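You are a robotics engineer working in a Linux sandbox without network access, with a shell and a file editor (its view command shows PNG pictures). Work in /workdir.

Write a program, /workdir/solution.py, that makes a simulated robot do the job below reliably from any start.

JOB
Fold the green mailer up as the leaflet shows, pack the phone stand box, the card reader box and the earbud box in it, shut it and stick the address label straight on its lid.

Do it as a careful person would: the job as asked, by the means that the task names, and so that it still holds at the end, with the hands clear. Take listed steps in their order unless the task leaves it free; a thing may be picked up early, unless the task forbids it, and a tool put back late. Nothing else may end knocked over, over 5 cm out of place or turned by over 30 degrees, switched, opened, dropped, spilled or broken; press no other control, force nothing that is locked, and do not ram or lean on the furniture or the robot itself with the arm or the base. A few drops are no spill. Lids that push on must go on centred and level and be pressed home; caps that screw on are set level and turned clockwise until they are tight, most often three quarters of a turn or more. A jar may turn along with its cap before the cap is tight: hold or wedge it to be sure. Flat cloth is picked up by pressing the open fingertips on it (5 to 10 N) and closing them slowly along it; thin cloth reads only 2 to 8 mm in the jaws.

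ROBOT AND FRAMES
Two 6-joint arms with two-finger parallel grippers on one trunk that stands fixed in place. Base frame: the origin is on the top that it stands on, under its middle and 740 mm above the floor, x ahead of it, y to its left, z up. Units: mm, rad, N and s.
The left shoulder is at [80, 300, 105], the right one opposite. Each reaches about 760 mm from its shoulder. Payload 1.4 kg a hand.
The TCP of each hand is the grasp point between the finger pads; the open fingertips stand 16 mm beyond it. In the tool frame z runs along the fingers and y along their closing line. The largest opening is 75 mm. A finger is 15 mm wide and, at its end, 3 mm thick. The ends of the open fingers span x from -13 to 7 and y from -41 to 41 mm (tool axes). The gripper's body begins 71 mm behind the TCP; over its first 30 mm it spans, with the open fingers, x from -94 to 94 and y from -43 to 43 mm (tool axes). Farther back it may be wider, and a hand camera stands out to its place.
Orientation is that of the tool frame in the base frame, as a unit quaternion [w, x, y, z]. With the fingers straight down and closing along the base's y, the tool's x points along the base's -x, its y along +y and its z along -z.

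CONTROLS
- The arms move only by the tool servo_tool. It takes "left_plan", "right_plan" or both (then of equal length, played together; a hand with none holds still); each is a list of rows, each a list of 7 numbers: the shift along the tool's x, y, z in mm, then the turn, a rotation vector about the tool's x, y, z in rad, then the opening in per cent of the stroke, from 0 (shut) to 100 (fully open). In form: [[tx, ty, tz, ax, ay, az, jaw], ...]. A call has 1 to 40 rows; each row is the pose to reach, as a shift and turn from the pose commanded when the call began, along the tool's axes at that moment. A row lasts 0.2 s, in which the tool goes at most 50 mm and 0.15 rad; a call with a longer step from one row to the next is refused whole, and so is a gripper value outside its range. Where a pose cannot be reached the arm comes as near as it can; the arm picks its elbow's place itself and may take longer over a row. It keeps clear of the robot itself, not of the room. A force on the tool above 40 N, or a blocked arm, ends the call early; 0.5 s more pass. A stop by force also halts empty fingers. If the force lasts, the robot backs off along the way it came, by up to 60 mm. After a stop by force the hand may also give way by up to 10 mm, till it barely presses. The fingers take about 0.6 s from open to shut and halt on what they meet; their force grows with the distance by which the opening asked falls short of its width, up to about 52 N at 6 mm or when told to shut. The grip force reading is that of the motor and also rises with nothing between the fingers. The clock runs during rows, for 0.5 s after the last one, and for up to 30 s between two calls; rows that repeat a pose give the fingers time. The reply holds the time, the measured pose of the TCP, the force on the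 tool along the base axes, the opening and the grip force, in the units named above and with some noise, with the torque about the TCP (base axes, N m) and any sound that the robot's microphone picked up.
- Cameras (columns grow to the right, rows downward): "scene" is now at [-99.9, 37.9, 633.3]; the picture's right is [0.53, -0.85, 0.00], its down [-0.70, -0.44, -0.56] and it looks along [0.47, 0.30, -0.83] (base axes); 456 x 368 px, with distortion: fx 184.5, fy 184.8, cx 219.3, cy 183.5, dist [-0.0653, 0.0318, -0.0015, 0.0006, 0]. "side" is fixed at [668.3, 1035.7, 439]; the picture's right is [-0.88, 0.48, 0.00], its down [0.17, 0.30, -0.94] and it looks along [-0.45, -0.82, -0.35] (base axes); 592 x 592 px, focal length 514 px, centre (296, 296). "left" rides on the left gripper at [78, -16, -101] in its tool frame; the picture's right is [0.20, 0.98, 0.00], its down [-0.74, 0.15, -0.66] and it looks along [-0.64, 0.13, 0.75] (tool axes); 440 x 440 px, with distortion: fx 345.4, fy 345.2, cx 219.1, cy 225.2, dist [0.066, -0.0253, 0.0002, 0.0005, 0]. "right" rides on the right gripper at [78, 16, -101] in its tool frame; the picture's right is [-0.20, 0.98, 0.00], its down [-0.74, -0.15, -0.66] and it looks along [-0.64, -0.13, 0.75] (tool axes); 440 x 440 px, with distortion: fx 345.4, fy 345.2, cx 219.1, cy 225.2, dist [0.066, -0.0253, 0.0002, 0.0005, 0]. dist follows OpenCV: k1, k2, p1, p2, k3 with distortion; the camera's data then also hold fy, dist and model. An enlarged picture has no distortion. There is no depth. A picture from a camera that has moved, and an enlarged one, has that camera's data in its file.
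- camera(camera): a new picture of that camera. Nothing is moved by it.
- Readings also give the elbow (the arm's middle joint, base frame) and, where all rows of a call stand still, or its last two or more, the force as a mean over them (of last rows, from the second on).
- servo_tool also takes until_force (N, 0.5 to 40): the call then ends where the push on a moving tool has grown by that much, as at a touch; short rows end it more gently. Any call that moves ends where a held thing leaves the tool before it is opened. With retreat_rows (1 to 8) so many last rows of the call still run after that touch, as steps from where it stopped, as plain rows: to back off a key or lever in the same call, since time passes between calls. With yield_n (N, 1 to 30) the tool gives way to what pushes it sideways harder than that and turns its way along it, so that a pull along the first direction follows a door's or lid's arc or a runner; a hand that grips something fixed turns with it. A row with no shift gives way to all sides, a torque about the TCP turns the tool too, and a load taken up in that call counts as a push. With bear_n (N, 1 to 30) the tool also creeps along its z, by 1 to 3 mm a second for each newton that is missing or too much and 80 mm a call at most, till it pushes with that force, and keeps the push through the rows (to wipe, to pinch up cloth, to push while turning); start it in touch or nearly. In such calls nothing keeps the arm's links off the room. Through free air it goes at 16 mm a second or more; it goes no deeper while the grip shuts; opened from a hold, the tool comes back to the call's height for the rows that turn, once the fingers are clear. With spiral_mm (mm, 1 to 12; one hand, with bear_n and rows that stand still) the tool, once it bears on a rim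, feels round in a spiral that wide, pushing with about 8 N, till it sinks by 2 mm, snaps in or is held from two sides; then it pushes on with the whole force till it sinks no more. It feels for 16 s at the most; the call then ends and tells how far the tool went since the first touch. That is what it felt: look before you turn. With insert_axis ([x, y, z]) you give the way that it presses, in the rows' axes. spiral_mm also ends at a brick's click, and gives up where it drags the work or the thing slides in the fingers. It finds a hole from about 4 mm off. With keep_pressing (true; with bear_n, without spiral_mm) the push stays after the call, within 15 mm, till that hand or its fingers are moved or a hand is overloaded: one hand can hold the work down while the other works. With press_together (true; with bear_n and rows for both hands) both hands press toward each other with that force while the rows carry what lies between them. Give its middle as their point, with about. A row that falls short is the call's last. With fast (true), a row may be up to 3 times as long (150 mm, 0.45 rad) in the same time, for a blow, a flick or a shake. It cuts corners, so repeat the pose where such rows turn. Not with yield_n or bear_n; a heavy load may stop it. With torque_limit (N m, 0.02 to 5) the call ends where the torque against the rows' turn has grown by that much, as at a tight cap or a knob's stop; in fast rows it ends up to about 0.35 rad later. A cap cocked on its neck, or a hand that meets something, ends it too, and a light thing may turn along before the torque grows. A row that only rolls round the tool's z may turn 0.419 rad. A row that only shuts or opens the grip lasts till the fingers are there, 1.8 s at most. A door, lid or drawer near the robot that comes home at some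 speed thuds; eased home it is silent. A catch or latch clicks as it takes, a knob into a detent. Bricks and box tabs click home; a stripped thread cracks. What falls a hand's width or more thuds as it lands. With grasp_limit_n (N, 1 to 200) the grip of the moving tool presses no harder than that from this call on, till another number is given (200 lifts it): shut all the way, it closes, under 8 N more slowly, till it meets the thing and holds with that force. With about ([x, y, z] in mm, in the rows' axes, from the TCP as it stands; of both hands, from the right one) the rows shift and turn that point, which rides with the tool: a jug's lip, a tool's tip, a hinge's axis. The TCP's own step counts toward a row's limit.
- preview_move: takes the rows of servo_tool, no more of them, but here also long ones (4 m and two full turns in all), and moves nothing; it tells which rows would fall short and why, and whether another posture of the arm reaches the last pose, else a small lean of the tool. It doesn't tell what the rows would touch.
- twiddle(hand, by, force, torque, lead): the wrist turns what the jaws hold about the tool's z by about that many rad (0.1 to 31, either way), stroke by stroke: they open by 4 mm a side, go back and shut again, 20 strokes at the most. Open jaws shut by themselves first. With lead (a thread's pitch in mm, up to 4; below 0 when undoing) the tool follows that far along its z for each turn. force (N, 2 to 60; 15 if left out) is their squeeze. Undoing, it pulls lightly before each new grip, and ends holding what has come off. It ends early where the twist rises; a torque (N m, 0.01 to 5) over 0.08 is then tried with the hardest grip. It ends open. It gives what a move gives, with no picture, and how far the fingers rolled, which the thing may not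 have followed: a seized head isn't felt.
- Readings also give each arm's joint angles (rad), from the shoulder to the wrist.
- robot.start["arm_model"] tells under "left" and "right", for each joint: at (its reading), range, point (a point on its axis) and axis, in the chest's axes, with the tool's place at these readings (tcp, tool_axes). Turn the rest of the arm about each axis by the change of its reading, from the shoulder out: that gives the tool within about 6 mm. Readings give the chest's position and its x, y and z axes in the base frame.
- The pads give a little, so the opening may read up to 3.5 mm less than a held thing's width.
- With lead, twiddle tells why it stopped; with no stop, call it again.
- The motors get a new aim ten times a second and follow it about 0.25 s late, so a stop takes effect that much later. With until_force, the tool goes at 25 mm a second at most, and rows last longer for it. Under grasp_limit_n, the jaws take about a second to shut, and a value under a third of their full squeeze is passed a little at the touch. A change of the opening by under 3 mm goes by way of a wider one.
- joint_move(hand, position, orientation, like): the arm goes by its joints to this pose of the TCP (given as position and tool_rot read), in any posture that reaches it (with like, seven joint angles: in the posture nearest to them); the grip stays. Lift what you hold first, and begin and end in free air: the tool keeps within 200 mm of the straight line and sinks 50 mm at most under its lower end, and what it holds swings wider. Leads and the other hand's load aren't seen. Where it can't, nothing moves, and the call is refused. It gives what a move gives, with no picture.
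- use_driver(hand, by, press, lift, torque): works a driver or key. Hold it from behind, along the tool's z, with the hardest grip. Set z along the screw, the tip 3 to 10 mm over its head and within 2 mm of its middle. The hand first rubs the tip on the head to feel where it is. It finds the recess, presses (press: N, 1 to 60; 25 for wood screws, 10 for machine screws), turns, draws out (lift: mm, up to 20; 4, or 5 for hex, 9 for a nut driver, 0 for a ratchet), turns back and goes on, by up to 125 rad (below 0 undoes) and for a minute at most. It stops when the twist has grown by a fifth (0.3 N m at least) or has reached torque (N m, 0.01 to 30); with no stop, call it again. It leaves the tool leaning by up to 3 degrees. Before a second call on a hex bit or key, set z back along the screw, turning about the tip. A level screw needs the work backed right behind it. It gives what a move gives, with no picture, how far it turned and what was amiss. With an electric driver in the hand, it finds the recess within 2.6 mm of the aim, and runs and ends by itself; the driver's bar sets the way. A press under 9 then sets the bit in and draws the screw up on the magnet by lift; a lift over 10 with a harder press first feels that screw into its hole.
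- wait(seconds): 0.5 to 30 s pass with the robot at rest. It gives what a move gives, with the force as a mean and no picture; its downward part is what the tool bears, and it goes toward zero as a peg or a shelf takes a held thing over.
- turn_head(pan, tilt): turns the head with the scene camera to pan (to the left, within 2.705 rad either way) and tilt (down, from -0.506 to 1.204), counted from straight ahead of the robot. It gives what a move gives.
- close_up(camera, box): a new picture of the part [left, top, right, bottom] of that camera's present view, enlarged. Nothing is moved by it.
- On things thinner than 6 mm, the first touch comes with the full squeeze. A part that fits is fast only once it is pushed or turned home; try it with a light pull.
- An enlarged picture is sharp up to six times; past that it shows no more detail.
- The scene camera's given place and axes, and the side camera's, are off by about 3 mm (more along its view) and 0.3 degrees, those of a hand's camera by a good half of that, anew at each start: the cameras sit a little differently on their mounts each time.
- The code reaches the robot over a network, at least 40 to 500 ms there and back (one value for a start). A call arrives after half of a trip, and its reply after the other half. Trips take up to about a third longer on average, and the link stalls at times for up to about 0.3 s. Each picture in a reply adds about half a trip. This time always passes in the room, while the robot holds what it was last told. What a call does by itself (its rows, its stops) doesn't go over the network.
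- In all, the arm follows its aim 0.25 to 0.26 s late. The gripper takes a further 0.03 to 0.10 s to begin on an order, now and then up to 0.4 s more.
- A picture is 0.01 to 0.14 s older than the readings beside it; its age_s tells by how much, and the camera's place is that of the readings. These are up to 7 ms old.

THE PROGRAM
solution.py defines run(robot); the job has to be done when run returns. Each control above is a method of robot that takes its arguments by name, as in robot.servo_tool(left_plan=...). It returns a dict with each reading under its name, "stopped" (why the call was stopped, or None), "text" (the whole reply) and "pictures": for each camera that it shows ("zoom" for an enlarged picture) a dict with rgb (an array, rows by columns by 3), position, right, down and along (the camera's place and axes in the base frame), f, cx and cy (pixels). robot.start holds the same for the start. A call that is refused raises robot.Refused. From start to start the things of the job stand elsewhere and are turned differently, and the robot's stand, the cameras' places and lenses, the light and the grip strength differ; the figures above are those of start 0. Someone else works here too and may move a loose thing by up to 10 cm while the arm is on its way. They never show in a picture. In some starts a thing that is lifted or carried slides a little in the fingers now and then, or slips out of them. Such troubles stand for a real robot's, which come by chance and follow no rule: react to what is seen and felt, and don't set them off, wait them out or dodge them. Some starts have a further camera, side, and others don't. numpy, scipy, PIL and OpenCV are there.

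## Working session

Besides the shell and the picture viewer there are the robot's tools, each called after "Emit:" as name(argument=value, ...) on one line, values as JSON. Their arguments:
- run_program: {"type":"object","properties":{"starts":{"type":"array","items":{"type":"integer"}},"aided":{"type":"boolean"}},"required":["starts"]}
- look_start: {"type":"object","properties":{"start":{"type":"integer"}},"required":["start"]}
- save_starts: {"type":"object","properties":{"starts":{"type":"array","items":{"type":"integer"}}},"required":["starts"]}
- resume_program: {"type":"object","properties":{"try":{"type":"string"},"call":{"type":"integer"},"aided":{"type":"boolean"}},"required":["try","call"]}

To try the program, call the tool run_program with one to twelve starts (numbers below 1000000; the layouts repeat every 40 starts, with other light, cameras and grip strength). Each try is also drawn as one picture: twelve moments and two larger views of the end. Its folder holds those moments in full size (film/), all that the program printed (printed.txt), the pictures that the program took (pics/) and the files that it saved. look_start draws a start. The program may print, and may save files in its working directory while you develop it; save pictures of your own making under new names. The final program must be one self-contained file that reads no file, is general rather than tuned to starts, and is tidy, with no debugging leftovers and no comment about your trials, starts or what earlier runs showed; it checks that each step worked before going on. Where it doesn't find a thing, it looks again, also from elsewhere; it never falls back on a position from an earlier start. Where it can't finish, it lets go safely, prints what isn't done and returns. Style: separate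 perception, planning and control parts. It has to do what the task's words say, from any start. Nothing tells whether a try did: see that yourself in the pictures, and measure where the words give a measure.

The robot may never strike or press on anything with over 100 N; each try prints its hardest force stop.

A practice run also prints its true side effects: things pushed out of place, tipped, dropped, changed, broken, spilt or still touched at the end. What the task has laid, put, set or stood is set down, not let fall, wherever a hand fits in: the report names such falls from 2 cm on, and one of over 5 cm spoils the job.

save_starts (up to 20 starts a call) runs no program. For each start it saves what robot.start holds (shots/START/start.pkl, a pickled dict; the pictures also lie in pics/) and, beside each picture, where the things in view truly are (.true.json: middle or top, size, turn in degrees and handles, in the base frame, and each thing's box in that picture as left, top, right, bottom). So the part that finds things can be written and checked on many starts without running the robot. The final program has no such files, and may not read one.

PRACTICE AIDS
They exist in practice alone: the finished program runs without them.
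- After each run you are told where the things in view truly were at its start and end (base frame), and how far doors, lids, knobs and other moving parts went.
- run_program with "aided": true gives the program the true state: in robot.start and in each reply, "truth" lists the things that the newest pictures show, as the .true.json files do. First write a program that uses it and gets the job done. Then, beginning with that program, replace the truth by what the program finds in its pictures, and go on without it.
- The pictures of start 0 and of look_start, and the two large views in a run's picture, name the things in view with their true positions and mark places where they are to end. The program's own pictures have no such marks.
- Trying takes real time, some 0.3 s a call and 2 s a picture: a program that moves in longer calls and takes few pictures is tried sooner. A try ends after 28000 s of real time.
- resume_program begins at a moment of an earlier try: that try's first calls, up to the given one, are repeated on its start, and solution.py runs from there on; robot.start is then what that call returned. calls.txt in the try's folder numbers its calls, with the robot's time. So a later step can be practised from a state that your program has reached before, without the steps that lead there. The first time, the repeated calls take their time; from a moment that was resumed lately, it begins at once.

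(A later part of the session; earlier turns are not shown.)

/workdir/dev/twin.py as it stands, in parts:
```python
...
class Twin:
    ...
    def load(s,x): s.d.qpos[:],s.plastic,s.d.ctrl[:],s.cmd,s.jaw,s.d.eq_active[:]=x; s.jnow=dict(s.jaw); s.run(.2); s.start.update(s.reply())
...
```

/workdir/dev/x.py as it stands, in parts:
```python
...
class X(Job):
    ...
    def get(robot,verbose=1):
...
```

```bash
cd /workdir; cat dev/x.py; grep -A60 'hold \[-[45]' runs/070_start25/log.txt | tail -n 22 | cut -c1-260
```

```text
# ---- dev experiment helper (aided)
import os
TN={'front':'front wall','back':'back wall','lid':'lid','tuck':'tuck flap'}
for t_,s_ in (('+','right'),('-','left')):
    for a_,b_ in (('front ear','front ear'),('back ear','back ear'),('outer','outer wall'),('top','wall top'),('inner','inner wall'),('wing','lid wing')): TN[a_+t_]=s_+' '+b_
class Proxy:
    clicks=0
    def __init__(s,robot): s.r=robot; s.n=0; s.start=robot.start; s.Refused=robot.Refused; s.tr={}; s.last=[]; s.t=0; s.note(robot.start)
    def note(s,r):
        T=r.get('truth') or []; s.truth=T; s.t=r.get('time_s',s.t)
        for t in T: s.tr[t['name'].replace('green mailer ','')]=t
        s.last=[t['name'].replace('green mailer ','') for t in T]
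        for l in r.get('text','').splitlines():
            if 'heard' in l or 'sound' in l.lower() or 'click' in l: print('  SOUND',l[:100]); s.clicks+='click' in l
    def __getattr__(s,k):
        def f(**a): s.n+=1; r=getattr(s.r,k)(**a); s.note(r); return r
        return f
def ang(a): return ' '.join('%s=%.0f'%(k.replace('ront ear','e').replace('ack ear','e'),v) for k,v in a.items() if abs(v)>1.5)
class XE(Eyes):
    TRUE=True; LOG=False
    def truth_angles(s): R=s.robot; return {n:R.tr[t]['now'] for n,t in TN.items() if t in R.last}
    def track(s,view,worked=()):
        R=s.robot; ta=s.truth_angles(); before=copy.deepcopy(s.belief)
        if 'TW' in globals():
            M=TW.body('floor'); s.expect(TW.angles(),0.7,place=flat_pose(*M[:2,3],yaw_of(M))@shift(TW.P.get('off',(0,0,0)))); s.belief.blur('mailer',[.3,.3,.003],slice(3)); return True
        t=time.time(); ok=Eyes.track(s,view,worked); met=s.belief.met; o=''; A=s.angles
        if 'green mailer' in R.last:
            m=R.tr['green mailer']; o='err %s %.1f t%.0f'%(np.round(s.place[:2,3]-m['centre'][:2]).astype(int),wrap(np.degrees(yaw_of(s.place))-m['yaw'],90),m.get('tilt',0))
        off={n:a for n,a in ta.items() if abs(A[n]-a)>6 and n[:3]!='top'}
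        s.k=getattr(s,'k',0)+1; s.off={**{n:a for n,a in getattr(s,'off',{}).items() if n not in ta},**off}
        print('   see%d'%s.k,view.source,ok,'%d/%d'%(met.sum(),len(met)),o,'%.1fs'%(time.time()-t),*['%s=%.0f~%.0f(%.0f)'%(n.replace(' ear','e'),A[n],s.doubt(n),a) for n,a in off.items()])
        v=copy.copy(view); v.eye=None; v.known={}; v.smooth=v.shares=None
        dump((v,before['mailer'],before.spread('mailer'),s.belief['mailer'],ta,ok,R.truth),'v%03d.pkl'%s.k)
        return ok
def fix(c):
    for d in (c.room.things,c.room.fixtures):
        for v in d.values(): Solid.__init__(v,v.pose,v.outline,v.low,v.high)
    c.room.__dict__.setdefault('filled',0); c.room.caution=0; c.failures=0; return c
def adapt(c):
    c.arms.__dict__.setdefault('clicks',0)
    c.__dict__.setdefault('loose',['label',*ITEMS]); c.__dict__.setdefault('holding',None); c.__dict__.setdefault('done',[]); c.__dict__.setdefault('home',None); c.snapping=False; B=c.eyes.belief; B.__dict__.setdefault('met',np.zeros(0,bool)); B.__dict__.setdefault('sought',np.zeros(0,int))
    if 'slide' in c.done: c.done+=['settle']
class X(Job):
    @staticmethod
    def get(robot,verbose=1):
        P=Proxy(robot)
        if 'arm_model' in robot.start and robot.start.get('time_s',0)<2:
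            c=X.__new__(X); A=Arms(P); Hands.__init__(c,A,XE(A)); c.loose=['label',*ITEMS]; c.done=[]; c.home=None; c.snapping=False; c.n=0; c.side=View(robot.start['pictures']['side']) if 'side' in robot.start['pictures'] else None
        else:
            t0=robot.start['time_s']; print('t0',t0)
            for f in sorted(glob.glob('/workdir/runs/*/ck_*.pkl'),key=lambda f:(abs(float(f.split('_')[-1][:-4])-t0)//3,-int(f.split('/')[3][:3])))[:12]:
                c,P.n,P.tr=undump(f); e=max(np.abs(c.arms[h].q-np.array(robot.start[h+'_joint angles'])[JOINTS]).max() for h in HANDS)
                if e<.02: break
            else: raise Exception('no checkpoint')
            print('resumed',f); adapt(c)
        if 'TW' in globals():
            M=TW.body('floor'); c.eyes.belief.put('mailer',np.r_[M[:2,3],yaw_of(M),np.zeros(len(CARD_SHAPE.creases))],np.full(3+len(CARD_SHAPE.creases),.01)); c.expect(TW.angles(),.7)
            for h in HANDS: c.eyes.belief.put(h,0*Kinematics.SPREAD,Kinematics.SPREAD*.01)
            for n in TW.loose:
                if n in ITEMS and np.linalg.norm(TW.body(n)[:2,3]-M[:2,3])<30: c.room.filled=54; c.loose.remove(n)
                elif n in ITEMS: B=TW.body(n); c.eyes.belief.put(n,[*B[:2,3],yaw_of(B)],[1,1,.01])
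            c.eyes.recall(c.eyes.belief); c.refresh(); X.look_round=X.look; c.first=os.environ['FROM']; c.side=None
        fix(c)
        c.robot=c.arms.robot=c.eyes.robot=P; c.verbose=verbose; c.room.__dict__.setdefault('filled',0); c.__dict__.setdefault('loose',['label',*ITEMS]); c.__dict__.setdefault('holding',None); return c
    def do(s,tag,f,*a,tries=4,go_on=False):
        if getattr(s,'first',None) in (tag,None): s.first=None
        if tag in s.done or s.first: return
        try: s.attempt(f,*a,tries=tries)
        except Trouble:
            if not go_on: raise
            print('FAILED',tag)
        s.done.append(tag); s.obs(tag); P=s.robot; s.arms.wait(0.5)
        s.robot=s.arms.robot=s.eyes.robot=None
        dump((s,P.n,P.tr),'ck_%s_%.1f.pkl'%(tag.replace(' ','_'),P.t)); s.robot=s.arms.robot=s.eyes.robot=P
        M=s.room.place; print('DONE',tag,'call',P.n,'t=%.0f'%P.t,np.round(M[:2,3]),'%.0f'%np.degrees(yaw_of(M)),ang(s.angles))
    def look(s,*h,**k):
        Job.look(s,*h,**k); bad={n:a for n,a in getattr(s.eyes,'off',{}).items() if abs(s.angles[n]-a)>14}; s.eyes.off={}
        if bad and s.FIX: print('FIX',{n:'%.0f>%.0f'%(s.angles[n],a) for n,a in bad.items()}); s.expect(bad,2)
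    FIX=True
    def way(s,hand,start,goal,openings,solids,balls,load=None):
        w=Job.way(s,hand,start,goal,openings,solids,balls,load)
        if not w:
            kin=s.arms[hand].kin; f=lambda q,o:'%.0f/%.0f'%(clearance(arm_balls(kin,q[None],o),solids)[0],robot_clearance(kin,arm_balls(kin,q[None],o),balls)[0])
            print('   noway',hand,np.round(np.degrees(start)),f(start,openings[0]),np.round(np.degrees(goal)),f(goal,openings[1]))
            s.nw=getattr(s,'nw',0)+1; dump((hand,kin,start,goal,openings,solids,balls,load),'noway%d.pkl'%s.nw)
        return w
    def obs(s,tag):
        if 'TW' in globals(): return
        if tag[:4] in ('roll','wing','earb','tb','ti','labe'):
            P=apply(s.room.place,(0,0,60)); s.snap(P,150,tag); v=s.eyes.head_view(P,150); s.save({'rgb':v.rgb},'head'+tag); print('  TRUE',ang(s.eyes.truth_angles()))
    def tell(s,name):
        t=s.robot.tr.get({'label':'address label'}.get(name,name)); b=s.eyes.belief[name] if name in s.eyes.belief else None
        print('  ',name,'believed',None if b is None else np.round(b*[1,1,57.3]),'true',t and (np.round(t['centre']),t.get('yaw'),t.get('tilt')))
    def locate(s,name,*a): s.tell(name); Job.locate(s,name,*a); s.tell(name)
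    def snap(s,P,half=100,tag=''):
        if s.side is None: return
        c=s.side; uv=c.project(np.array(P,float)); k=c.f[0]*half/apply(inv(c.pose),P)[2]
        try: r=s.arms.take(s.robot.close_up(camera='side',box=[int(uv[0]-k),int(uv[1]-k),int(uv[0]+k),int(uv[1]+k)]))
        except s.robot.Refused: return
        s.save(r['pictures']['zoom'],tag)
    def cam(s,cam,tag=''): s.save(s.arms.take(s.robot.camera(camera=cam))['pictures'][cam],tag)
    def save(s,p,tag):
        s.n+=1; cv2.imwrite('s%02d_%s.png'%(s.n,tag.replace(' ','_')),(255*(p['rgb'][:,:,::-1]/255.)**0.7).astype(np.uint8))
    def trace(s,h,st,effort,lag):
        if not s.verbose: return
        if st.tag=='feel': print('  feel %.1f'%lag); return
        if s.snapping: s.snap(s.arms[h].tip,s.snapping,st.tag or '')
        A=s.arms; R=s.robot; a=A[h]; B=inv(s.room.place); now={n:R.tr[t]['now'] for n,t in TN.items() if t in R.last and (abs(R.tr[t]['now']-s.angles.get(n,0))>2.5 or abs(st.angles.get(n,0)-s.angles.get(n,0))>2.5)}
        m=R.tr.get('green mailer'); err=apply(B@a.pose,st.spot)-apply(st.pose,st.spot)
        print(' ',st.tag or '',np.round(apply(B@a.pose,st.spot)).astype(int),'e',np.round(err).astype(int),'f%.0f l%.1f'%(effort,lag),'w%.1f g%.0f'%(a.opening,a.grip),np.round(B[:3,:3]@a.force).astype(int),'M%s y%.0f t%.0f'%(np.round(apply(B,m['centre'])[:2]).astype(int),wrap(m['yaw']-np.degrees(yaw_of(s.room.place)),90),m.get('tilt',0)) if 'green mailer' in R.last else '',ang(now))
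    def planned(s,plan):
        plan=Job.planned(s,plan)
        f=lambda T:'b%.0f d%.0f'%(bearing_of(T[:3,2]),np.degrees(np.arcsin(-T[2,2])))
        if s.verbose and isinstance(plan,Plan): print('PLAN',plan.hand,'%.1f'%plan.cost,f(plan.stations[0].pose),'->',f(plan.stations[-1].pose),'hold '+str(np.round(apply(plan.holder[-2].pose,(0,0,TIP))[:2]))+f(plan.holder[-2].pose) if plan.holder else '')
        return plan

import sys,traceback
def run(robot):
    out=sys.stdout; sys.stdout=open('log.txt','w',1)
    try: main(robot)
    except Exception as e: traceback.print_exc(limit=-3,file=sys.stdout); print(repr(e)[:100],file=out)
    finally: sys.stdout=out
  squeeze [-29 -99  20] e [ -5  -5 -15] f48 l0.0 w9.2 g8 [ 0  1 24] M[-3  1] y-1 t0 fe-=90 outer-=90 top-=63 inner-=116
  squeeze [-29 -99  19] e [ -5  -5 -16] f54 l0.0 w9.2 g9 [ 0  0 25] M[-3  1] y-1 t0 fe-=90 outer-=90 top-=66 inner-=114
  squeeze [ -28 -100   17] e [ -4  -6 -17] f60 l0.0 w9.0 g9 [-2  1 30] M[-3  1] y-1 t0 fe-=90 outer-=90 top-=68 inner-=112
  squeeze [ -29 -100   18] e [ -5  -7 -17] f66 l0.0 w9.3 g6 [-1  1 29] M[-3  1] y-1 t0 fe-=90 outer-=90 top-=70 inner-=110
  squeeze [ -29 -101   17] e [ -5  -7 -18] f72 l0.0 w8.8 g6 [ 0  3 36] M[-3  1] y-1 t0 fe-=90 outer-=90 top-=70 inner-=110
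  open [-28 -90  38] e [-4  4  3] f0 l0.0 w25.7 g1 [-1  2 -3] M[-3  1] y-1 t0 fe-=89 outer-=89 top-=52 inner-=105
   see80 left False 226/302 err [-1  6] -0.2 t0 3.9s outer-=90~8(77) inner-=90~8(78)
   see81 scene True 135/174 err [-1  3] 0.4 t0 1.9s outer-=90~8(77) inner-=90~8(77)
   see82 left True 99/170 err [1 4] -0.6 t0 4.4s backe+=88~4(82) inner-=90~8(72)
   see83 left True 94/136 err [1 4] -0.6 t0 5.3s backe+=88~3(82) inner-=15~4(72)
   see84 left True 46/64 err [1 4] -0.6 t0 1.0s backe+=88~3(82) inner-=15~4(72)
FIX {'inner-': '15>72'}
lock_side: the outer- panel did not stay folded
Traceback (most recent call last):
  File "solution.py", line 2829, in attempt
    return step(*args)
  File "solution.py", line 3058, in lock_side
    self.confirm(plan.hand, {"outer" + tag: 82, "inner" + tag: 160})
    ~~~~~~~~~~~~^^^^^^^^^^^^^^^^^^^^^^^^^^^^^^^^^^^^^^^^^^^^^^^^^^^^
  File "solution.py", line 2868, in confirm
    raise Trouble(f"the {name} panel did not stay folded")
<run_path>.Trouble: the outer- panel did not stay folded
```

```bash
cd /workdir; python3 - <<'E'
import json,glob
f=sorted(glob.glob('shots/0/pics/*scene.true.json'))[0]
d=json.load(open(f))
print(type(d))
for t in (d if isinstance(d,list) else d.get('things',d)):
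    print(json.dumps(t)[:420])
E
grep -n "def roll_side" -A48 dev/p5_moves.py
```

```text
<class 'dict'>
{"name": "green mailer", "centre": [305.0, 333.0, 2.0], "size": [206.0, 123.0, 3.0], "yaw": 73.0, "tilt": 0, "foot_top_z": [0.0, 3.0], "box": [195, 149, 237, 192]}
{"name": "phone stand box", "centre": [251.0, -45.0, 9.0], "size": [100.0, 45.0, 17.0], "yaw": 80.0, "tilt": 0, "foot_top_z": [0.0, 17.0], "box": [274, 207, 306, 234]}
{"name": "green mailer inside", "top": [301.0, 335.0, 3.0], "size": [162.0, 96.0], "yaw": 73.0}
{"name": "card reader box", "centre": [118.0, 27.0, 9.0], "size": [70.0, 40.0, 17.0], "yaw": 21.0, "tilt": 0, "foot_top_z": [0.0, 17.0], "box": [249, 230, 263, 254]}
{"name": "earbud box", "centre": [341.0, -77.0, 10.0], "size": [55.0, 55.0, 20.0], "yaw": 153.0, "tilt": 0, "foot_top_z": [0.0, 20.0], "box": [295, 196, 318, 216]}
{"name": "address label", "centre": [181.0, 617.0, 75.0], "size": [100.0, 92.0, 0.0], "yaw": 76.0, "tilt": 0, "foot_top_z": [74.0, 76.0], "box": [123, 138, 153, 162]}
{"name": "green mailer front wall", "centre": [394.0, 306.0, 2.0], "moves": "turns", "axis": [-0.29, -0.96, 0.0], "pivot": [363.0, 315.0, 2.0], "now": 0.0, "shut_open": [90.0, 0.0], "box": [207, 143, 248, 175]}
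{"name": "green mailer left front ear", "centre": [356.0, 184.0, 2.0], "handles": [[346.0, 164.0, 2.0]], "moves": "turns", "axis": [-0.96, 0.29, 0.0], "pivot": [366.0, 210.0, 2.0], "now": -0.0, "shut_open": [90.0, 0.0], "box": [238, 167, 255, 183]}
{"name": "green mailer right front ear", "centre": [431.0, 428.0, 2.0], "handles": [[433.0, 450.0, 2.0]], "moves": "turns", "axis": [0.96, -0.29, 0.0], "pivot": [425.0, 401.0, 2.0], "now": -0.0, "shut_open": [90.0, 0.0], "box": [201, 137, 218, 149]}
{"name": "green mailer left outer wall", "centre": [265.0, 203.0, 2.0], "moves": "turns", "axis": [-0.96, 0.29, 0.0], "pivot": [274.0, 235.0, 2.0], "now": 0.0, "shut_open": [90.0, 0.0], "box": [216, 175, 249, 203]}
{"name": "green mailer right outer wall", "centre": [345.0, 463.0, 2.0], "moves": "turns", "axis": [0.96, -0.29, 0.0], "pivot": [335.0, 432.0, 2.0], "now": 0.0, "shut_open": [90.0, 0.0], "box": [198, 143, 207, 154]}
{"name": "green mailer left wall top", "centre": [254.0, 169.0, 2.0], "moves": "turns", "axis": [-0.96, 0.29, 0.0], "pivot": [255.0, 172.0, 2.0], "now": 0.0, "shut_open": [90.0, 0.0], "box": [227, 185, 249, 203]}
{"name": "green mailer back wall", "centre": [215.0, 361.0, 2.0], "moves": "turns", "axis": [0.29, 0.96, 0.0], "pivot": [246.0, 351.0, 2.0], "now": -0.0, "shut_open": [90.0, 0.0], "box": [194, 171, 215, 201]}
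{"name": "green mailer right wall top", "centre": [355.0, 498.0, 2.0], "moves": "turns", "axis": [0.96, -0.29, 0.0], "pivot": [354.0, 494.0, 2.0], "now": 0.0, "shut_open": [90.0, 0.0]}
{"name": "green mailer left inner wall", "centre": [244.0, 135.0, 2.0], "handles": [[237.0, 112.0, 2.0]], "moves": "turns", "axis": [-0.96, 0.29, 0.0], "pivot": [253.0, 166.0, 2.0], "now": 0.0, "shut_open": [90.0, 0.0], "box": [229, 186, 261, 214]}
{"name": "green mailer left back ear", "centre": [179.0, 239.0, 2.0], "handles": [[176.0, 217.0, 2.0]], "moves": "turns", "axis": [-0.96, 0.29, 0.0], "pivot": [185.0, 266.0, 2.0], "now": 0.0, "shut_open": [90.0, 0.0], "box": [203, 191, 224, 207]}
256:def roll_side(angles, tag):
257-    """One fingertip rolls the inner wall over and down while the other comes to back the outer wall.
258-
259-    The hand leans along the wall, so that in the end its palm can press the fold down between the fingers."""
260-    name, s = "inner" + tag, SIDES[tag]
261-    lean, x = grid(np.radians((48, 50)), (-24, -30))
262-    walls = (name, "top" + tag, "outer" + tag, "front ear" + tag, "back ear" + tag)
263-    first = angles.get("outer" + tag, 0), angles.get("top" + tag, 0) + angles.get(name, 0)
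264-
265-    def at(outer, roll, tilt, short=0.0, **more):
266-        shape = side_at(angles, tag, outer, roll)
267-        tilt = np.radians(tilt)
268-        across = s * np.cos(tilt) * EY - np.sin(tilt) * EZ
269-        point, push = face(name, shape, (0, s * np.interp(roll, (52, 100, 135), (201, 207, 210))))
270-        back, back_push = face("outer" + tag, shape, (0, s * 150))
271-        opening = min(FULL, (back - point) @ back_push / (across @ back_push) + np.interp(roll, (60, 125, 180), (14, 3, 0)))
272-        opening += 35 * max(-np.sin(tilt), 0)
273-        turned = np.array([rot(across * s * a) @ axes(np.cross(across, s * EX), y=-s * across) for a in lean])
274-        corners = finger_points(opening, s)[0]
275-        poses = touching(turned, point - short * push, push, opening, s)
276-        return Station(moved(poses, np.outer(x, EX)), opening, shape, touch=walls, grip=walls[:5 if roll > 115 else 0 if short else 1],
277-                       push=None if short else push, spot=corners.mean(0), **more)
278-
279-    start = np.clip(112 - sum(first), 30, 60)
280-    stations = [at(*first, start, short=16, bias=-lean, tag="near")]
281-    for share, outer, roll in ((0, *first), (0.3, 78, 24), (0.6, 90, 48), (0.8, 90, 76), (1, 90, 100)):
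282-        stations.append(at(max(outer, first[0]), max(roll, first[1]), start + (26 - start) * share, keep=True))
283-    stations += [at(90, roll, tilt, keep=True) for roll, tilt in ((118, 20), (135, 14), (150, 8), (165, 3))]
284-    stations += [at(90, 179, 0, keep=True, tag="squeeze"), at(90, 179, -18, keep=True, tag="press")]
285-    last = stations[-1]
286-    return stations + [last.like(last.poses, opening=40.0, tag="open"), last.like(moved(last.poses, 36 * EZ + 12 * EX - 10 * s * EY), opening=40.0, tag="off")]
287-
288-
289-def transfer(angles, size, source, targets, rise):
290-    """Takes a box across its width from one pose to one of some others, over which it comes down by a shift, all in the mailer's frame."""
291-    turn, lean, target = grid(np.arange(4) if size[0] < 60 else (0, 2), np.radians(np.arange(-45, 46, 9)), np.arange(len(targets)))
292-    grips = poses_at(np.array([rot(EZ * t * np.pi / 2) @ rot(EY * a) @ axes(-EZ, y=EY) for t, a in zip(turn, lean)]),
293-                     np.outer(4 + 6 * np.abs(lean), EZ), (1, 0, TIP))
294-    taken, put = source @ grips, np.array(targets)[target] @ grips
295-    wide, snug = min(size[1] + 22, FULL), size[1] + 9
296-    return [Station(moved(taken, 45 * EZ), wide, angles, bias=5 * lean ** 2 + target * 0.02, tag="above")] + [
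297-        Station(poses, opening, angles, touch=("table",), grip=("pile",), keep=True, tag=tag) for poses, opening, tag in (
298-            (taken, wide, "take"), (moved(taken, 40 * EZ), size[1], "lifted"), (moved(put, rise), size[1], "over"),
299-            (moved(put, 14 * EZ), size[1], "near"), (put, snug, "put"), (moved(put, rise), snug, "off"))]
300-
301-
302-HOLD_AXES = all_axes((90, 77, 64, 51, 40))[::2]
303-
304-
```

```bash
cd /workdir; cat dev/p8_job.py; cat dev/p3_ctl.py
```

```text
# ----------------------------------------------------------------------------
# The job, step by step
# ----------------------------------------------------------------------------

SCAN = ((-350, 300), (200, 500), (450, 0), (200, -500), (-350, -300))  # points that the head turns to, to see all round


class Job(Hands):

    def __init__(self, robot):
        arms = Arms(robot)
        super().__init__(arms, Eyes(arms))
        self.loose = ["label", *ITEMS]
        self.home = None  # where the feeder stood, once it has been moved

    def attempt(self, step, *args, tries=5):
        """Runs a step; after trouble it frees the hands, looks again and starts the step anew."""
        self.room.caution = 0
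        for self.failures in range(tries):
            try:
                return step(*args)
            except Trouble as trouble:
                print(f"{step.__name__}: {trouble}")
                self.come_free()
                self.room.caution += 7 * ("would meet" in str(trouble))
                if self.failures == tries - 1:
                    raise
                self.look_round()

    def look(self, hand=None, worked=()):
        """Looks at the mailer from a hand and from the head, and from elsewhere till the creases worked on have been seen."""
        eyes = self.eyes
        if hand:
            eyes.track(eyes.hand_view(hand), worked)
        eyes.track(eyes.head_view(apply(eyes.place, (-50, 0, 40)), 230), [name for name in worked if eyes.doubt(name) > 3.5])
        self.refresh()
        for name in list(worked) * 2:
            if eyes.doubt(name) > 3.5 and self.go_to_see(hand, name):
                eyes.track(eyes.hand_view(hand), [name])
                self.refresh()

    def go_to_see(self, hand, name):
        """Takes a hand's camera to a place nearby from which a panel's edges show."""
        arm, poses = self.arms[hand], panel_poses(self.room.place, self.angles)
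        aim = apply(poses[name], (*PANELS[name].outline.mean(0), 0))
        q = lookouts(self.room, self.angles, hand, arm.mount, [aim], (200, 330), self.rng, [self.balls(other(hand))])
        way = np.linalg.norm(q - arm.true_q, axis=1)
        q, way = q[np.argsort(way)[:15]], np.sort(way)[:15]
        shown = np.array([np.sum(CARD_SHAPE.edges(poses, (T @ arm.mount)[:3, 3])[0] == list(PANELS).index(name)) for T in arm.kin.forward(q)])
        orders = [[(hand, q[i], arm.jaw)] for i in np.argsort(12 * way - np.minimum(shown, 25))[:3] if shown[i] >= 10]
        if orders:
            self.travel(*orders)
        return bool(orders)

    def confirm(self, hand, least):
        """Looks whether some creases have kept at least so many degrees."""
        self.look(hand, list(least))
        for name, angle in least.items():
            if self.angles[name] + self.angles.get("top" + name[-1], 0) * ("inner" in name) < angle:
                raise Trouble(f"the {name} panel did not stay folded")

    def look_round(self):
        self.look()
        view = self.eyes.whole_view()
        self.eyes.ground.add(view)
        for name in self.loose:
            self.eyes.find_box(view, name)
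        self.refresh()

    def scan(self, names):
        """Turns the head all round to map the table and to find some things. Gives those that it did not see."""
        for point in SCAN:
            view = self.eyes.turn_head(point)
            self.eyes.ground.add(view)
            names = [name for name in names if not self.eyes.find_box(view, name)]
        self.room.table, self.room.fixtures = self.eyes.ground.outline(), self.eyes.ground.fixtures()
        if "label" not in self.eyes.belief:
            self.room.fixtures["unseen feeder"] = Box(flat_pose(450, 0, 0), (600, 2000, FEEDER[2]))
        self.refresh()
        return names

    def search(self, names):
        """Scans till some things are found, moving the arms in between, since they hide much of the table."""
        elbows = {hand: [] for hand in HANDS}
        for _ in range(4):
            names = self.scan(names)
            if not names:
                return
            for hand in HANDS:
                elbows[hand].append(self.balls(hand)[-5:-4] + [0, 0, 0, 30])
                self.make_way(hand, elbows[hand])
        raise Trouble(f"the {names[0]} was not found")

    def locate(self, name, hand=None):
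        """Finds a thing that should be near where it was: from a hand, else from the head with the arms out of its sight."""
        eyes, point = self.eyes, np.r_[self.eyes.belief[name][:2], SHAPES[name].foot]
        if not (hand and eyes.find_box(eyes.hand_view(hand), name) or eyes.find_box(eyes.turn_head(point), name)):
            self.refresh()
            for each in HANDS:
                self.make_way(each, [np.c_[np.linspace(point, View(eyes.head).pose[:3, 3], 12), np.linspace(70, 10, 12)]])
            if not eyes.find_box(eyes.whole_view(), name):
                self.search([name])
        self.refresh()

    def survey(self):
        """Finds the things, and learns how each arm errs by looking at the blank from several postures."""
        eyes = self.eyes
        if not (eyes.find_blank(eyes.scene_view(eyes.head)) or any(eyes.find_blank(eyes.turn_head(point)) for point in SCAN)):
            raise Trouble("the mailer was not found")
        view = eyes.scene_view(eyes.head)
        missing = self.scan([name for name in self.loose if not eyes.find_box(view, name)])
        aims = apply(self.room.place, [(x, y, 0) for x in (-90, 0, 80) for y in (-130, 0, 130)])
        for hand in sorted(HANDS, key=lambda h: np.linalg.norm(self.arms[h].tip - aims[4])):
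            arm, used = self.arms[hand], []
            self.make_way(other(hand), [np.array([[*aims[4][:2], z, 200] for z in (100, 300)])])
            for _ in range(8):
                q = lookouts(self.room, {}, hand, arm.mount, aims, (260, 380), self.rng, [self.balls(other(hand))])
                if len(q):
                    fresh = np.min([np.minimum(np.linalg.norm(q - each, axis=1), 1.3) for each in used], 0) if used else 0
                    self.travel(*[[(hand, each, FULL)] for each in q[np.argsort(0.3 * np.linalg.norm(q - arm.true_q, axis=1) - fresh)[:3]]])
                    if eyes.fit(eyes.hand_view(hand), "mailer", rough=len(used) < 3):
                        used.append(arm.true_q)
                    self.refresh()
                if len(used) == 5:
                    break
            print("  calibrated", hand, len(used))
        self.search(missing)

    def fetch(self, name, places):
        """Takes a box to a handy spot clear of the blank at some places; where it cannot be gripped, draws it along a little."""
        plan = plan_transfer(self.room, self.angles, name, parking(self.room, self.eyes.ground, name, places))
        if plan:
            T = self.transfer(plan, name)
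            self.eyes.belief.put(name, [*T[:2, 3], yaw_of(T)], [4, 4, 0.08])
        else:
            plan = plan_drag(self.room, self.angles, name)
            if plan:
                self.drag(plan, name)
        if plan:
            self.locate(name, plan.hand)
        return bool(plan)

    def clear(self, places):
        """Moves the boxes that lie in the way of the blank at some places."""
        for _ in range(3 * len(ITEMS)):
            near = [name for name in ITEMS if name in self.room.things and distance_to_blank(self.room.things[name].corners[:, :2], places).min() < 45]
            near.sort(key=lambda name: not can_grip(self.room, self.angles, name))
            if not any(self.fetch(name, places + WORK_PLACES) for name in near):
                break

    def move_feeder(self, remaining, places=()):
        if self.home is None:
            self.home = self.room.things["feeder"].pose
        for _ in range(8):
            if remaining(self.room.things["feeder"].pose) <= 8:
                return
            plan = self.arranged(places, plan_shove, remaining)
            self.shove(plan)
            self.locate("label", plan.hand)
        raise Trouble("the feeder did not follow")

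    def clear_feeder(self, places):
        """Pushes the feeder aside if it stands in the way of the blank at some places."""
        if distance_to_blank(self.room.things["feeder"].corners[:, :2], places).min() < 30:
            berths = feeder_berths(self.room, self.eyes.ground, places)
            self.move_feeder(lambda place: np.linalg.norm(berths - place[:2, 3], axis=1).min(initial=1e3) - 25)

    def present_feeder(self):
        """Sees that the feeder stands where it stood, or as little turned from that as the hands need."""
        self.locate("label")
        place = self.room.things["feeder"].pose
        home = place if self.home is None else self.home
        if self.home is not None or not can_peel(self.room, place):
            goals = (home @ flat_pose(0, 0, turn) for turn in (0, -0.15, 0.15, -0.3, 0.3))
            goal = next((goal for goal in goals if all(can_peel(self.room, goal @ flat_pose(0, 0, turn)) for turn in (-0.1, 0.1))), home)
            self.move_feeder(lambda place: max(gap(place, goal)[0] - 18, 200 * gap(place, goal)[1] - 12), LID_PLACES)

    def planned(self, plan):
        if plan is None:
            raise Trouble("no way to do it was found")
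        return plan

    def arrange(self, places, planner, *args):
        """A plan for a move, or None. Where it cannot be done as the mailer lies, that is first moved, to one of some places if possible."""
        plan, here = planner(self.room, self.angles, *args), self.room.place
        for place in [place for each in (places, ANY_PLACES) for place in sorted(each, key=lambda place: apart(here, place))] * bool(places):
            if plan:
                break
            room = self.room
            if room.card_clearance(place, self.angles) > 5 and planner(room.at(place), self.angles, *args) and mailer_path(room, self.angles, place):
                self.move_mailer(place, 10)
                plan = planner(self.room, self.angles, *args)
        return plan

    def arranged(self, places, planner, *args):
        return self.planned(self.arrange(places, planner, *args))

    def lift(self, name, wanted):
        """Pinches a flap up till it rests at an angle."""
        plan = self.arranged(FLAT_PLACES * (name != "front"), plan_pinch, name)
        self.pinch(plan, name, wanted)
        self.confirm(plan.hand, {name: wanted - 6})

    def move_mailer(self, goal, tolerance=30):
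        for _ in range(8):
            if apart(self.room.place, goal) < tolerance:
                return
            plan = self.planned(plan_slide(self.room, self.angles, self.planned(mailer_path(self.room, self.angles, goal))))
            self.slide(plan)
            self.look(plan.hand)
        raise Trouble("the mailer did not follow")

    def settle_in(self):
        """Clears the way to where the work is done, and takes the blank there."""
        bare = self.room.without("feeder", *self.loose)
        goals = (place for place in FLAT_PLACES if bare.card_clearance(place, self.angles) > 5)
        path = self.planned(next(filter(None, (mailer_path(bare, self.angles, goal) for goal in goals)), None))
        self.clear(path[::2] + path[-1:] + WORK_PLACES)
        self.clear_feeder(path[-1:] + WORK_PLACES)
        self.move_mailer(path[-1], 15)

    def stand_front(self):
        plan = self.arranged(FLAT_PLACES, plan_bend_front)
        self.bend_front(plan, 15)
        self.confirm(plan.hand, {"front": 76})

    def lift_back(self):
        plan = self.arranged(FLAT_PLACES, plan_crease_back)
        self.crease_back(plan, 14)
        self.confirm(plan.hand, {"back": 25})

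    def stand_back(self):
        plan = self.arranged(BACK_PLACES, plan_fold_back)
        self.fold(plan, 15, "back", 86)
        self.confirm(plan.hand, {"back": 74})

    def turn_ear(self, name):
        plan = self.arranged(EAR_PLACES, plan_ear, name)
        self.fold(plan, 10, name, 80)
        self.confirm(plan.hand, {name: 55})

    def curl(self, tag):
        plan = self.arranged(EAR_PLACES, plan_curl, tag)
        self.fold(plan, 3, "outer" + tag, 50)
        self.confirm(plan.hand, {"outer" + tag: 32})

    def lock_side(self, tag):
        plan = self.arranged(SIDE_PLACES[tag], plan_roll, tag)
        self.roll(plan, tag)
        self.confirm(plan.hand, {"outer" + tag: 82, "inner" + tag: 160})

    def turn_wing(self, name):
        plan = self.arranged(WING_PLACES[name[-1]], plan_wing, name)
        self.fold(plan, 18, name, 95)
        self.confirm(plan.hand, {name: 84})

    def pack(self, name):
        """Puts a box in the middle of the mailer, on what lies there."""
        for _ in range(4):
            plan = can_grip(self.room, self.angles, name) and self.arrange(PACK_PLACES, plan_pack, name)
            if plan or not self.fetch(name, WORK_PLACES):
                break
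        plan = self.planned(plan or None)
        T = self.transfer(plan, name)
        if not (self.eyes.sees_top(self.eyes.hand_view(plan.hand), name, T) or self.eyes.sees_top(self.eyes.head_view(T[:3, 3], 120), name, T)):
            raise Trouble(f"the {name} is not seen in the mailer")
        self.loose.remove(name)
        self.eyes.belief.forget(name)
        self.room.filled += ITEMS[name].size[2]
        self.refresh()

    def crease_lid(self):
        plan = self.arranged(LID_PLACES, plan_bend_tuck)
        self.bend_tuck(plan)
        self.confirm(plan.hand, {"tuck": 35})

    def shut_lid(self):
        plan = self.arranged(EAR_PLACES, plan_finish)
        self.tuck_in(plan, 15)
        self.confirm(plan.hand, {"lid": 85})

    def stick_label(self):
        self.locate("label")
        plan = self.planned(plan_label(self.room, self.angles))
        if not self.take_label(plan):
            raise Trouble("the label did not come off")
        self.lay_label(plan)


# ----------------------------------------------------------------------------
# Control, part 1: moving the arms
# ----------------------------------------------------------------------------

LAG = np.array([0.7, 3.0, 1.5, 10, 9.5, 8]) * 1e-3  # by how much friction keeps each turning joint behind its aim
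NO_FORCE = np.zeros(3)


class Trouble(Exception):
    """A step did not work."""


def read_pose(reply, hand):
    w, x, y, z = reply[hand + "_tool_rot"]
    return pose(Rotation.from_quat([x, y, z, w]).as_matrix(), reply[hand + "_position"])


class Goal:
    """A true tool pose, a jaw opening, and the force that a spot of the tool is to exert there. None keeps what was."""

    def __init__(self, pose=None, opening=None, force=NO_FORCE, spot=(0, 0, TIP)):
        self.pose, self.opening, self.force, self.spot = pose, opening, force, spot


class Arm:
    """What is known of one arm: its readings, and the aim that it was last given."""

    def __init__(self, hand, start):
        self.hand = hand
        self.kin = Kinematics(start["arm_model"][hand], np.array(start["chest position"]))
        self.heading = np.zeros(6)
        self.q = self.kin.rest.copy()
        self.read(start)
        self.aim_here()
        self.jaw = min(self.opening, FULL)
        self.mount = inv(self.read_pose) @ View(start["pictures"][hand]).pose

    def read(self, reply):
        q = np.array(reply[self.hand + "_joint angles"])[JOINTS]
        self.heading = np.clip(self.heading + (q - self.q) / 0.004, -1, 1)
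        self.q, self.read_pose = q, read_pose(reply, self.hand)
        self.opening = reply[self.hand + "_gripper_width"]
        self.grip = reply[self.hand + "_finger_force"]
        self.force = np.array(reply[self.hand + "_force"])

    def aim_here(self):
        self.q_aim, self.sent = self.q.copy(), self.read_pose
        self.trim, self.drive, self.give = np.zeros((3, 6))

    @property
    def true_q(self):
        return self.q + self.kin.departure(self.q, self.heading)

    @property
    def pose(self):
        """Where the tool truly is."""
        return self.kin.forward(self.true_q)

    @property
    def aim(self):
        return self.kin.true_pose(self.q_aim)

    @property
    def tip(self):
        return apply(self.pose, (0, 0, TIP))

    def camera(self, q, heading, errors):
        """Where the hand's camera is at some readings, if the arm errs so."""
        tool = self.kin.frame_for(errors) @ self.kin.as_read(q + self.kin.departure(q, heading, errors))
        return tool @ self.mount @ pose(rot(errors[27:30]), errors[24:27])

    def softness(self, spot):
        """The matrix that turns a force at a spot of the tool into the mm that it gives."""
        levers = self.kin.levers(self.q, spot)
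        return levers.T @ (levers / STIFFNESS[:, None]) / 1000


class Arms:
    """Moves both arms along paths of true tool poses."""

    def __init__(self, robot):
        self.robot = robot
        self.arm = {hand: Arm(hand, robot.start) for hand in HANDS}
        self.reply, self.clicks = robot.start, 0

    def __getitem__(self, hand):
        return self.arm[hand]

    def take(self, reply):
        self.reply = reply
        self.clicks += "click" in reply.get("text", "")
        if "left_position" in reply:
            for arm in self.arm.values():
                arm.read(reply)
        return reply

    def wait(self, seconds):
        self.take(self.robot.wait(seconds=seconds))

    def move(self, paths, step=30.0, turn=0.12, hold=0, **options):
        """Runs paths {hand: [Goal, ...]} side by side in straight pieces. Returns None, or why the move ended early."""
        stops = {}
        for hand, path in paths.items():
            arm = self.arm[hand]
            stops[hand] = [(arm.aim, arm.give, arm.jaw)]
            for goal in path:
                T, _, jaw = stops[hand][-1]
                T = T if goal.pose is None else goal.pose
                give = arm.kin.yielding(arm.kin.inverse(T), goal.force, goal.spot)
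                stops[hand].append((T, give, jaw if goal.opening is None else goal.opening))
        rows = {hand: [] for hand in paths}
        for i in range(1, max(len(s) for s in stops.values())):
            ends = {hand: (s[min(i, len(s)) - 1], s[min(i, len(s) - 1)]) for hand, s in stops.items()}
            gaps = [gap(a[0], b[0]) for a, b in ends.values()]
            count = max(1, *(int(np.ceil(max(d / step, a / turn) - 1e-3)) for d, a in gaps))
            for hand, (a, b) in ends.items():
                for t in np.arange(1, count + 1) / count:
                    q = self.arm[hand].kin.inverse(blend(a[0], b[0], t))
                    rows[hand].append((q, a[1] + (b[1] - a[1]) * t, a[2] + (b[2] - a[2]) * t))
        return self.play({hand: r + r[-1:] * hold for hand, r in rows.items()}, **options)

    def play(self, rows, holding=False, **options):
        """Runs rows {hand: [(joint readings, the joints' give, opening), ...]} of equal length.

        Where a thing leaves the fingers, they go on unless they are to keep holding it."""
        for _ in range(1000):
            rows = self.within_limits(rows)
            why = self.send({hand: each[:40] for hand, each in rows.items()}, **options)
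            done = 40
            if why:
                if "left the tool" not in why or (holding and min(self.arm[hand].opening for hand in rows) < 0.8):
                    return why
                done = int(re.search(r"row (\d+)", why)[1])
                for hand, each in rows.items():
                    self.arm[hand].jaw = each[min(done, len(each)) - 1][2]
                done = max(min(done, len(each) - 1), 1)
            rows = {hand: each[done:] for hand, each in rows.items()}
            if not any(rows.values()):
                break
        return None

    def send(self, rows, **options):
        plans, last = {}, {}
        for hand, each in rows.items():
            arm, plans[hand + "_plan"] = self.arm[hand], []
            for q, give, jaw in each:
                arm.drive = np.clip(arm.drive + (q - arm.q_aim) / 0.003, -1, 1)
                arm.trim = arm.trim * np.exp(-np.abs(q - arm.q_aim).max())
                arm.q_aim, arm.give, arm.jaw = q, give, jaw
                last[hand] = arm.kin.as_read(np.clip(q + give + arm.trim + LAG * arm.drive, arm.kin.low, arm.kin.high))
                D = inv(arm.sent) @ last[hand]
                plans[hand + "_plan"].append([*map(float, D[:3, 3]), *map(float, rotvec(D[:3, :3])), float(np.clip(100 * jaw / FULL, 0, 100))])
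        reply = self.take(self.robot.servo_tool(**plans, **options))
        short = [line for line in reply["text"].splitlines() if "out of reach" in line or "short by" in line]
        for hand in rows:
            self.arm[hand].sent = last[hand]
            if reply["stopped"] or any(line.startswith(hand) for line in short):
                self.arm[hand].aim_here()
        return reply["stopped"] or (short[0] if short else None)

    def within_limits(self, rows):
        """The same rows, with more put in wherever a step would be too long."""
        def fill(a, b):
            share = 0
            for hand in rows:
                ends = np.array([a[hand][0] + a[hand][1], b[hand][0] + b[hand][1]])
                distance, angle = gap(*self.arm[hand].kin.forward(ends))
                share = max(share, distance / 38, angle / 0.105, np.abs(ends[0] - ends[1]).max() / 0.2)
            if share <= 1:
                return [b]
            count = int(np.ceil(share))
            parts = [{h: tuple(u + (v - u) * i / count for u, v in zip(a[h], b[h])) for h in rows} for i in range(count + 1)]
            return [row for pair in zip(parts, parts[1:]) for row in fill(*pair)]

        done = [{hand: (self.arm[hand].q_aim, self.arm[hand].give, self.arm[hand].jaw) for hand in rows}]
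        for row in zip(*rows.values()):
            done += fill(done[-1], dict(zip(rows, row)))
        return {hand: [row[hand] for row in done[1:]] for hand in rows}

    def settle(self, hands, tries=3, tolerance=0.8):
        """Trims the aims in free air until the tools stand where they are wanted."""
        for _ in range(tries):
            off = [self.arm[h] for h in hands if np.linalg.norm(self.arm[h].tip - apply(self.arm[h].aim, (0, 0, TIP))) > tolerance]
            if not off:
                break
            for arm in off:
                arm.trim = np.clip(arm.trim + 0.7 * (arm.q_aim - arm.q), -0.03, 0.03)
            self.play({arm.hand: [(arm.q_aim, arm.give, arm.jaw)] * 2 for arm in off})
```

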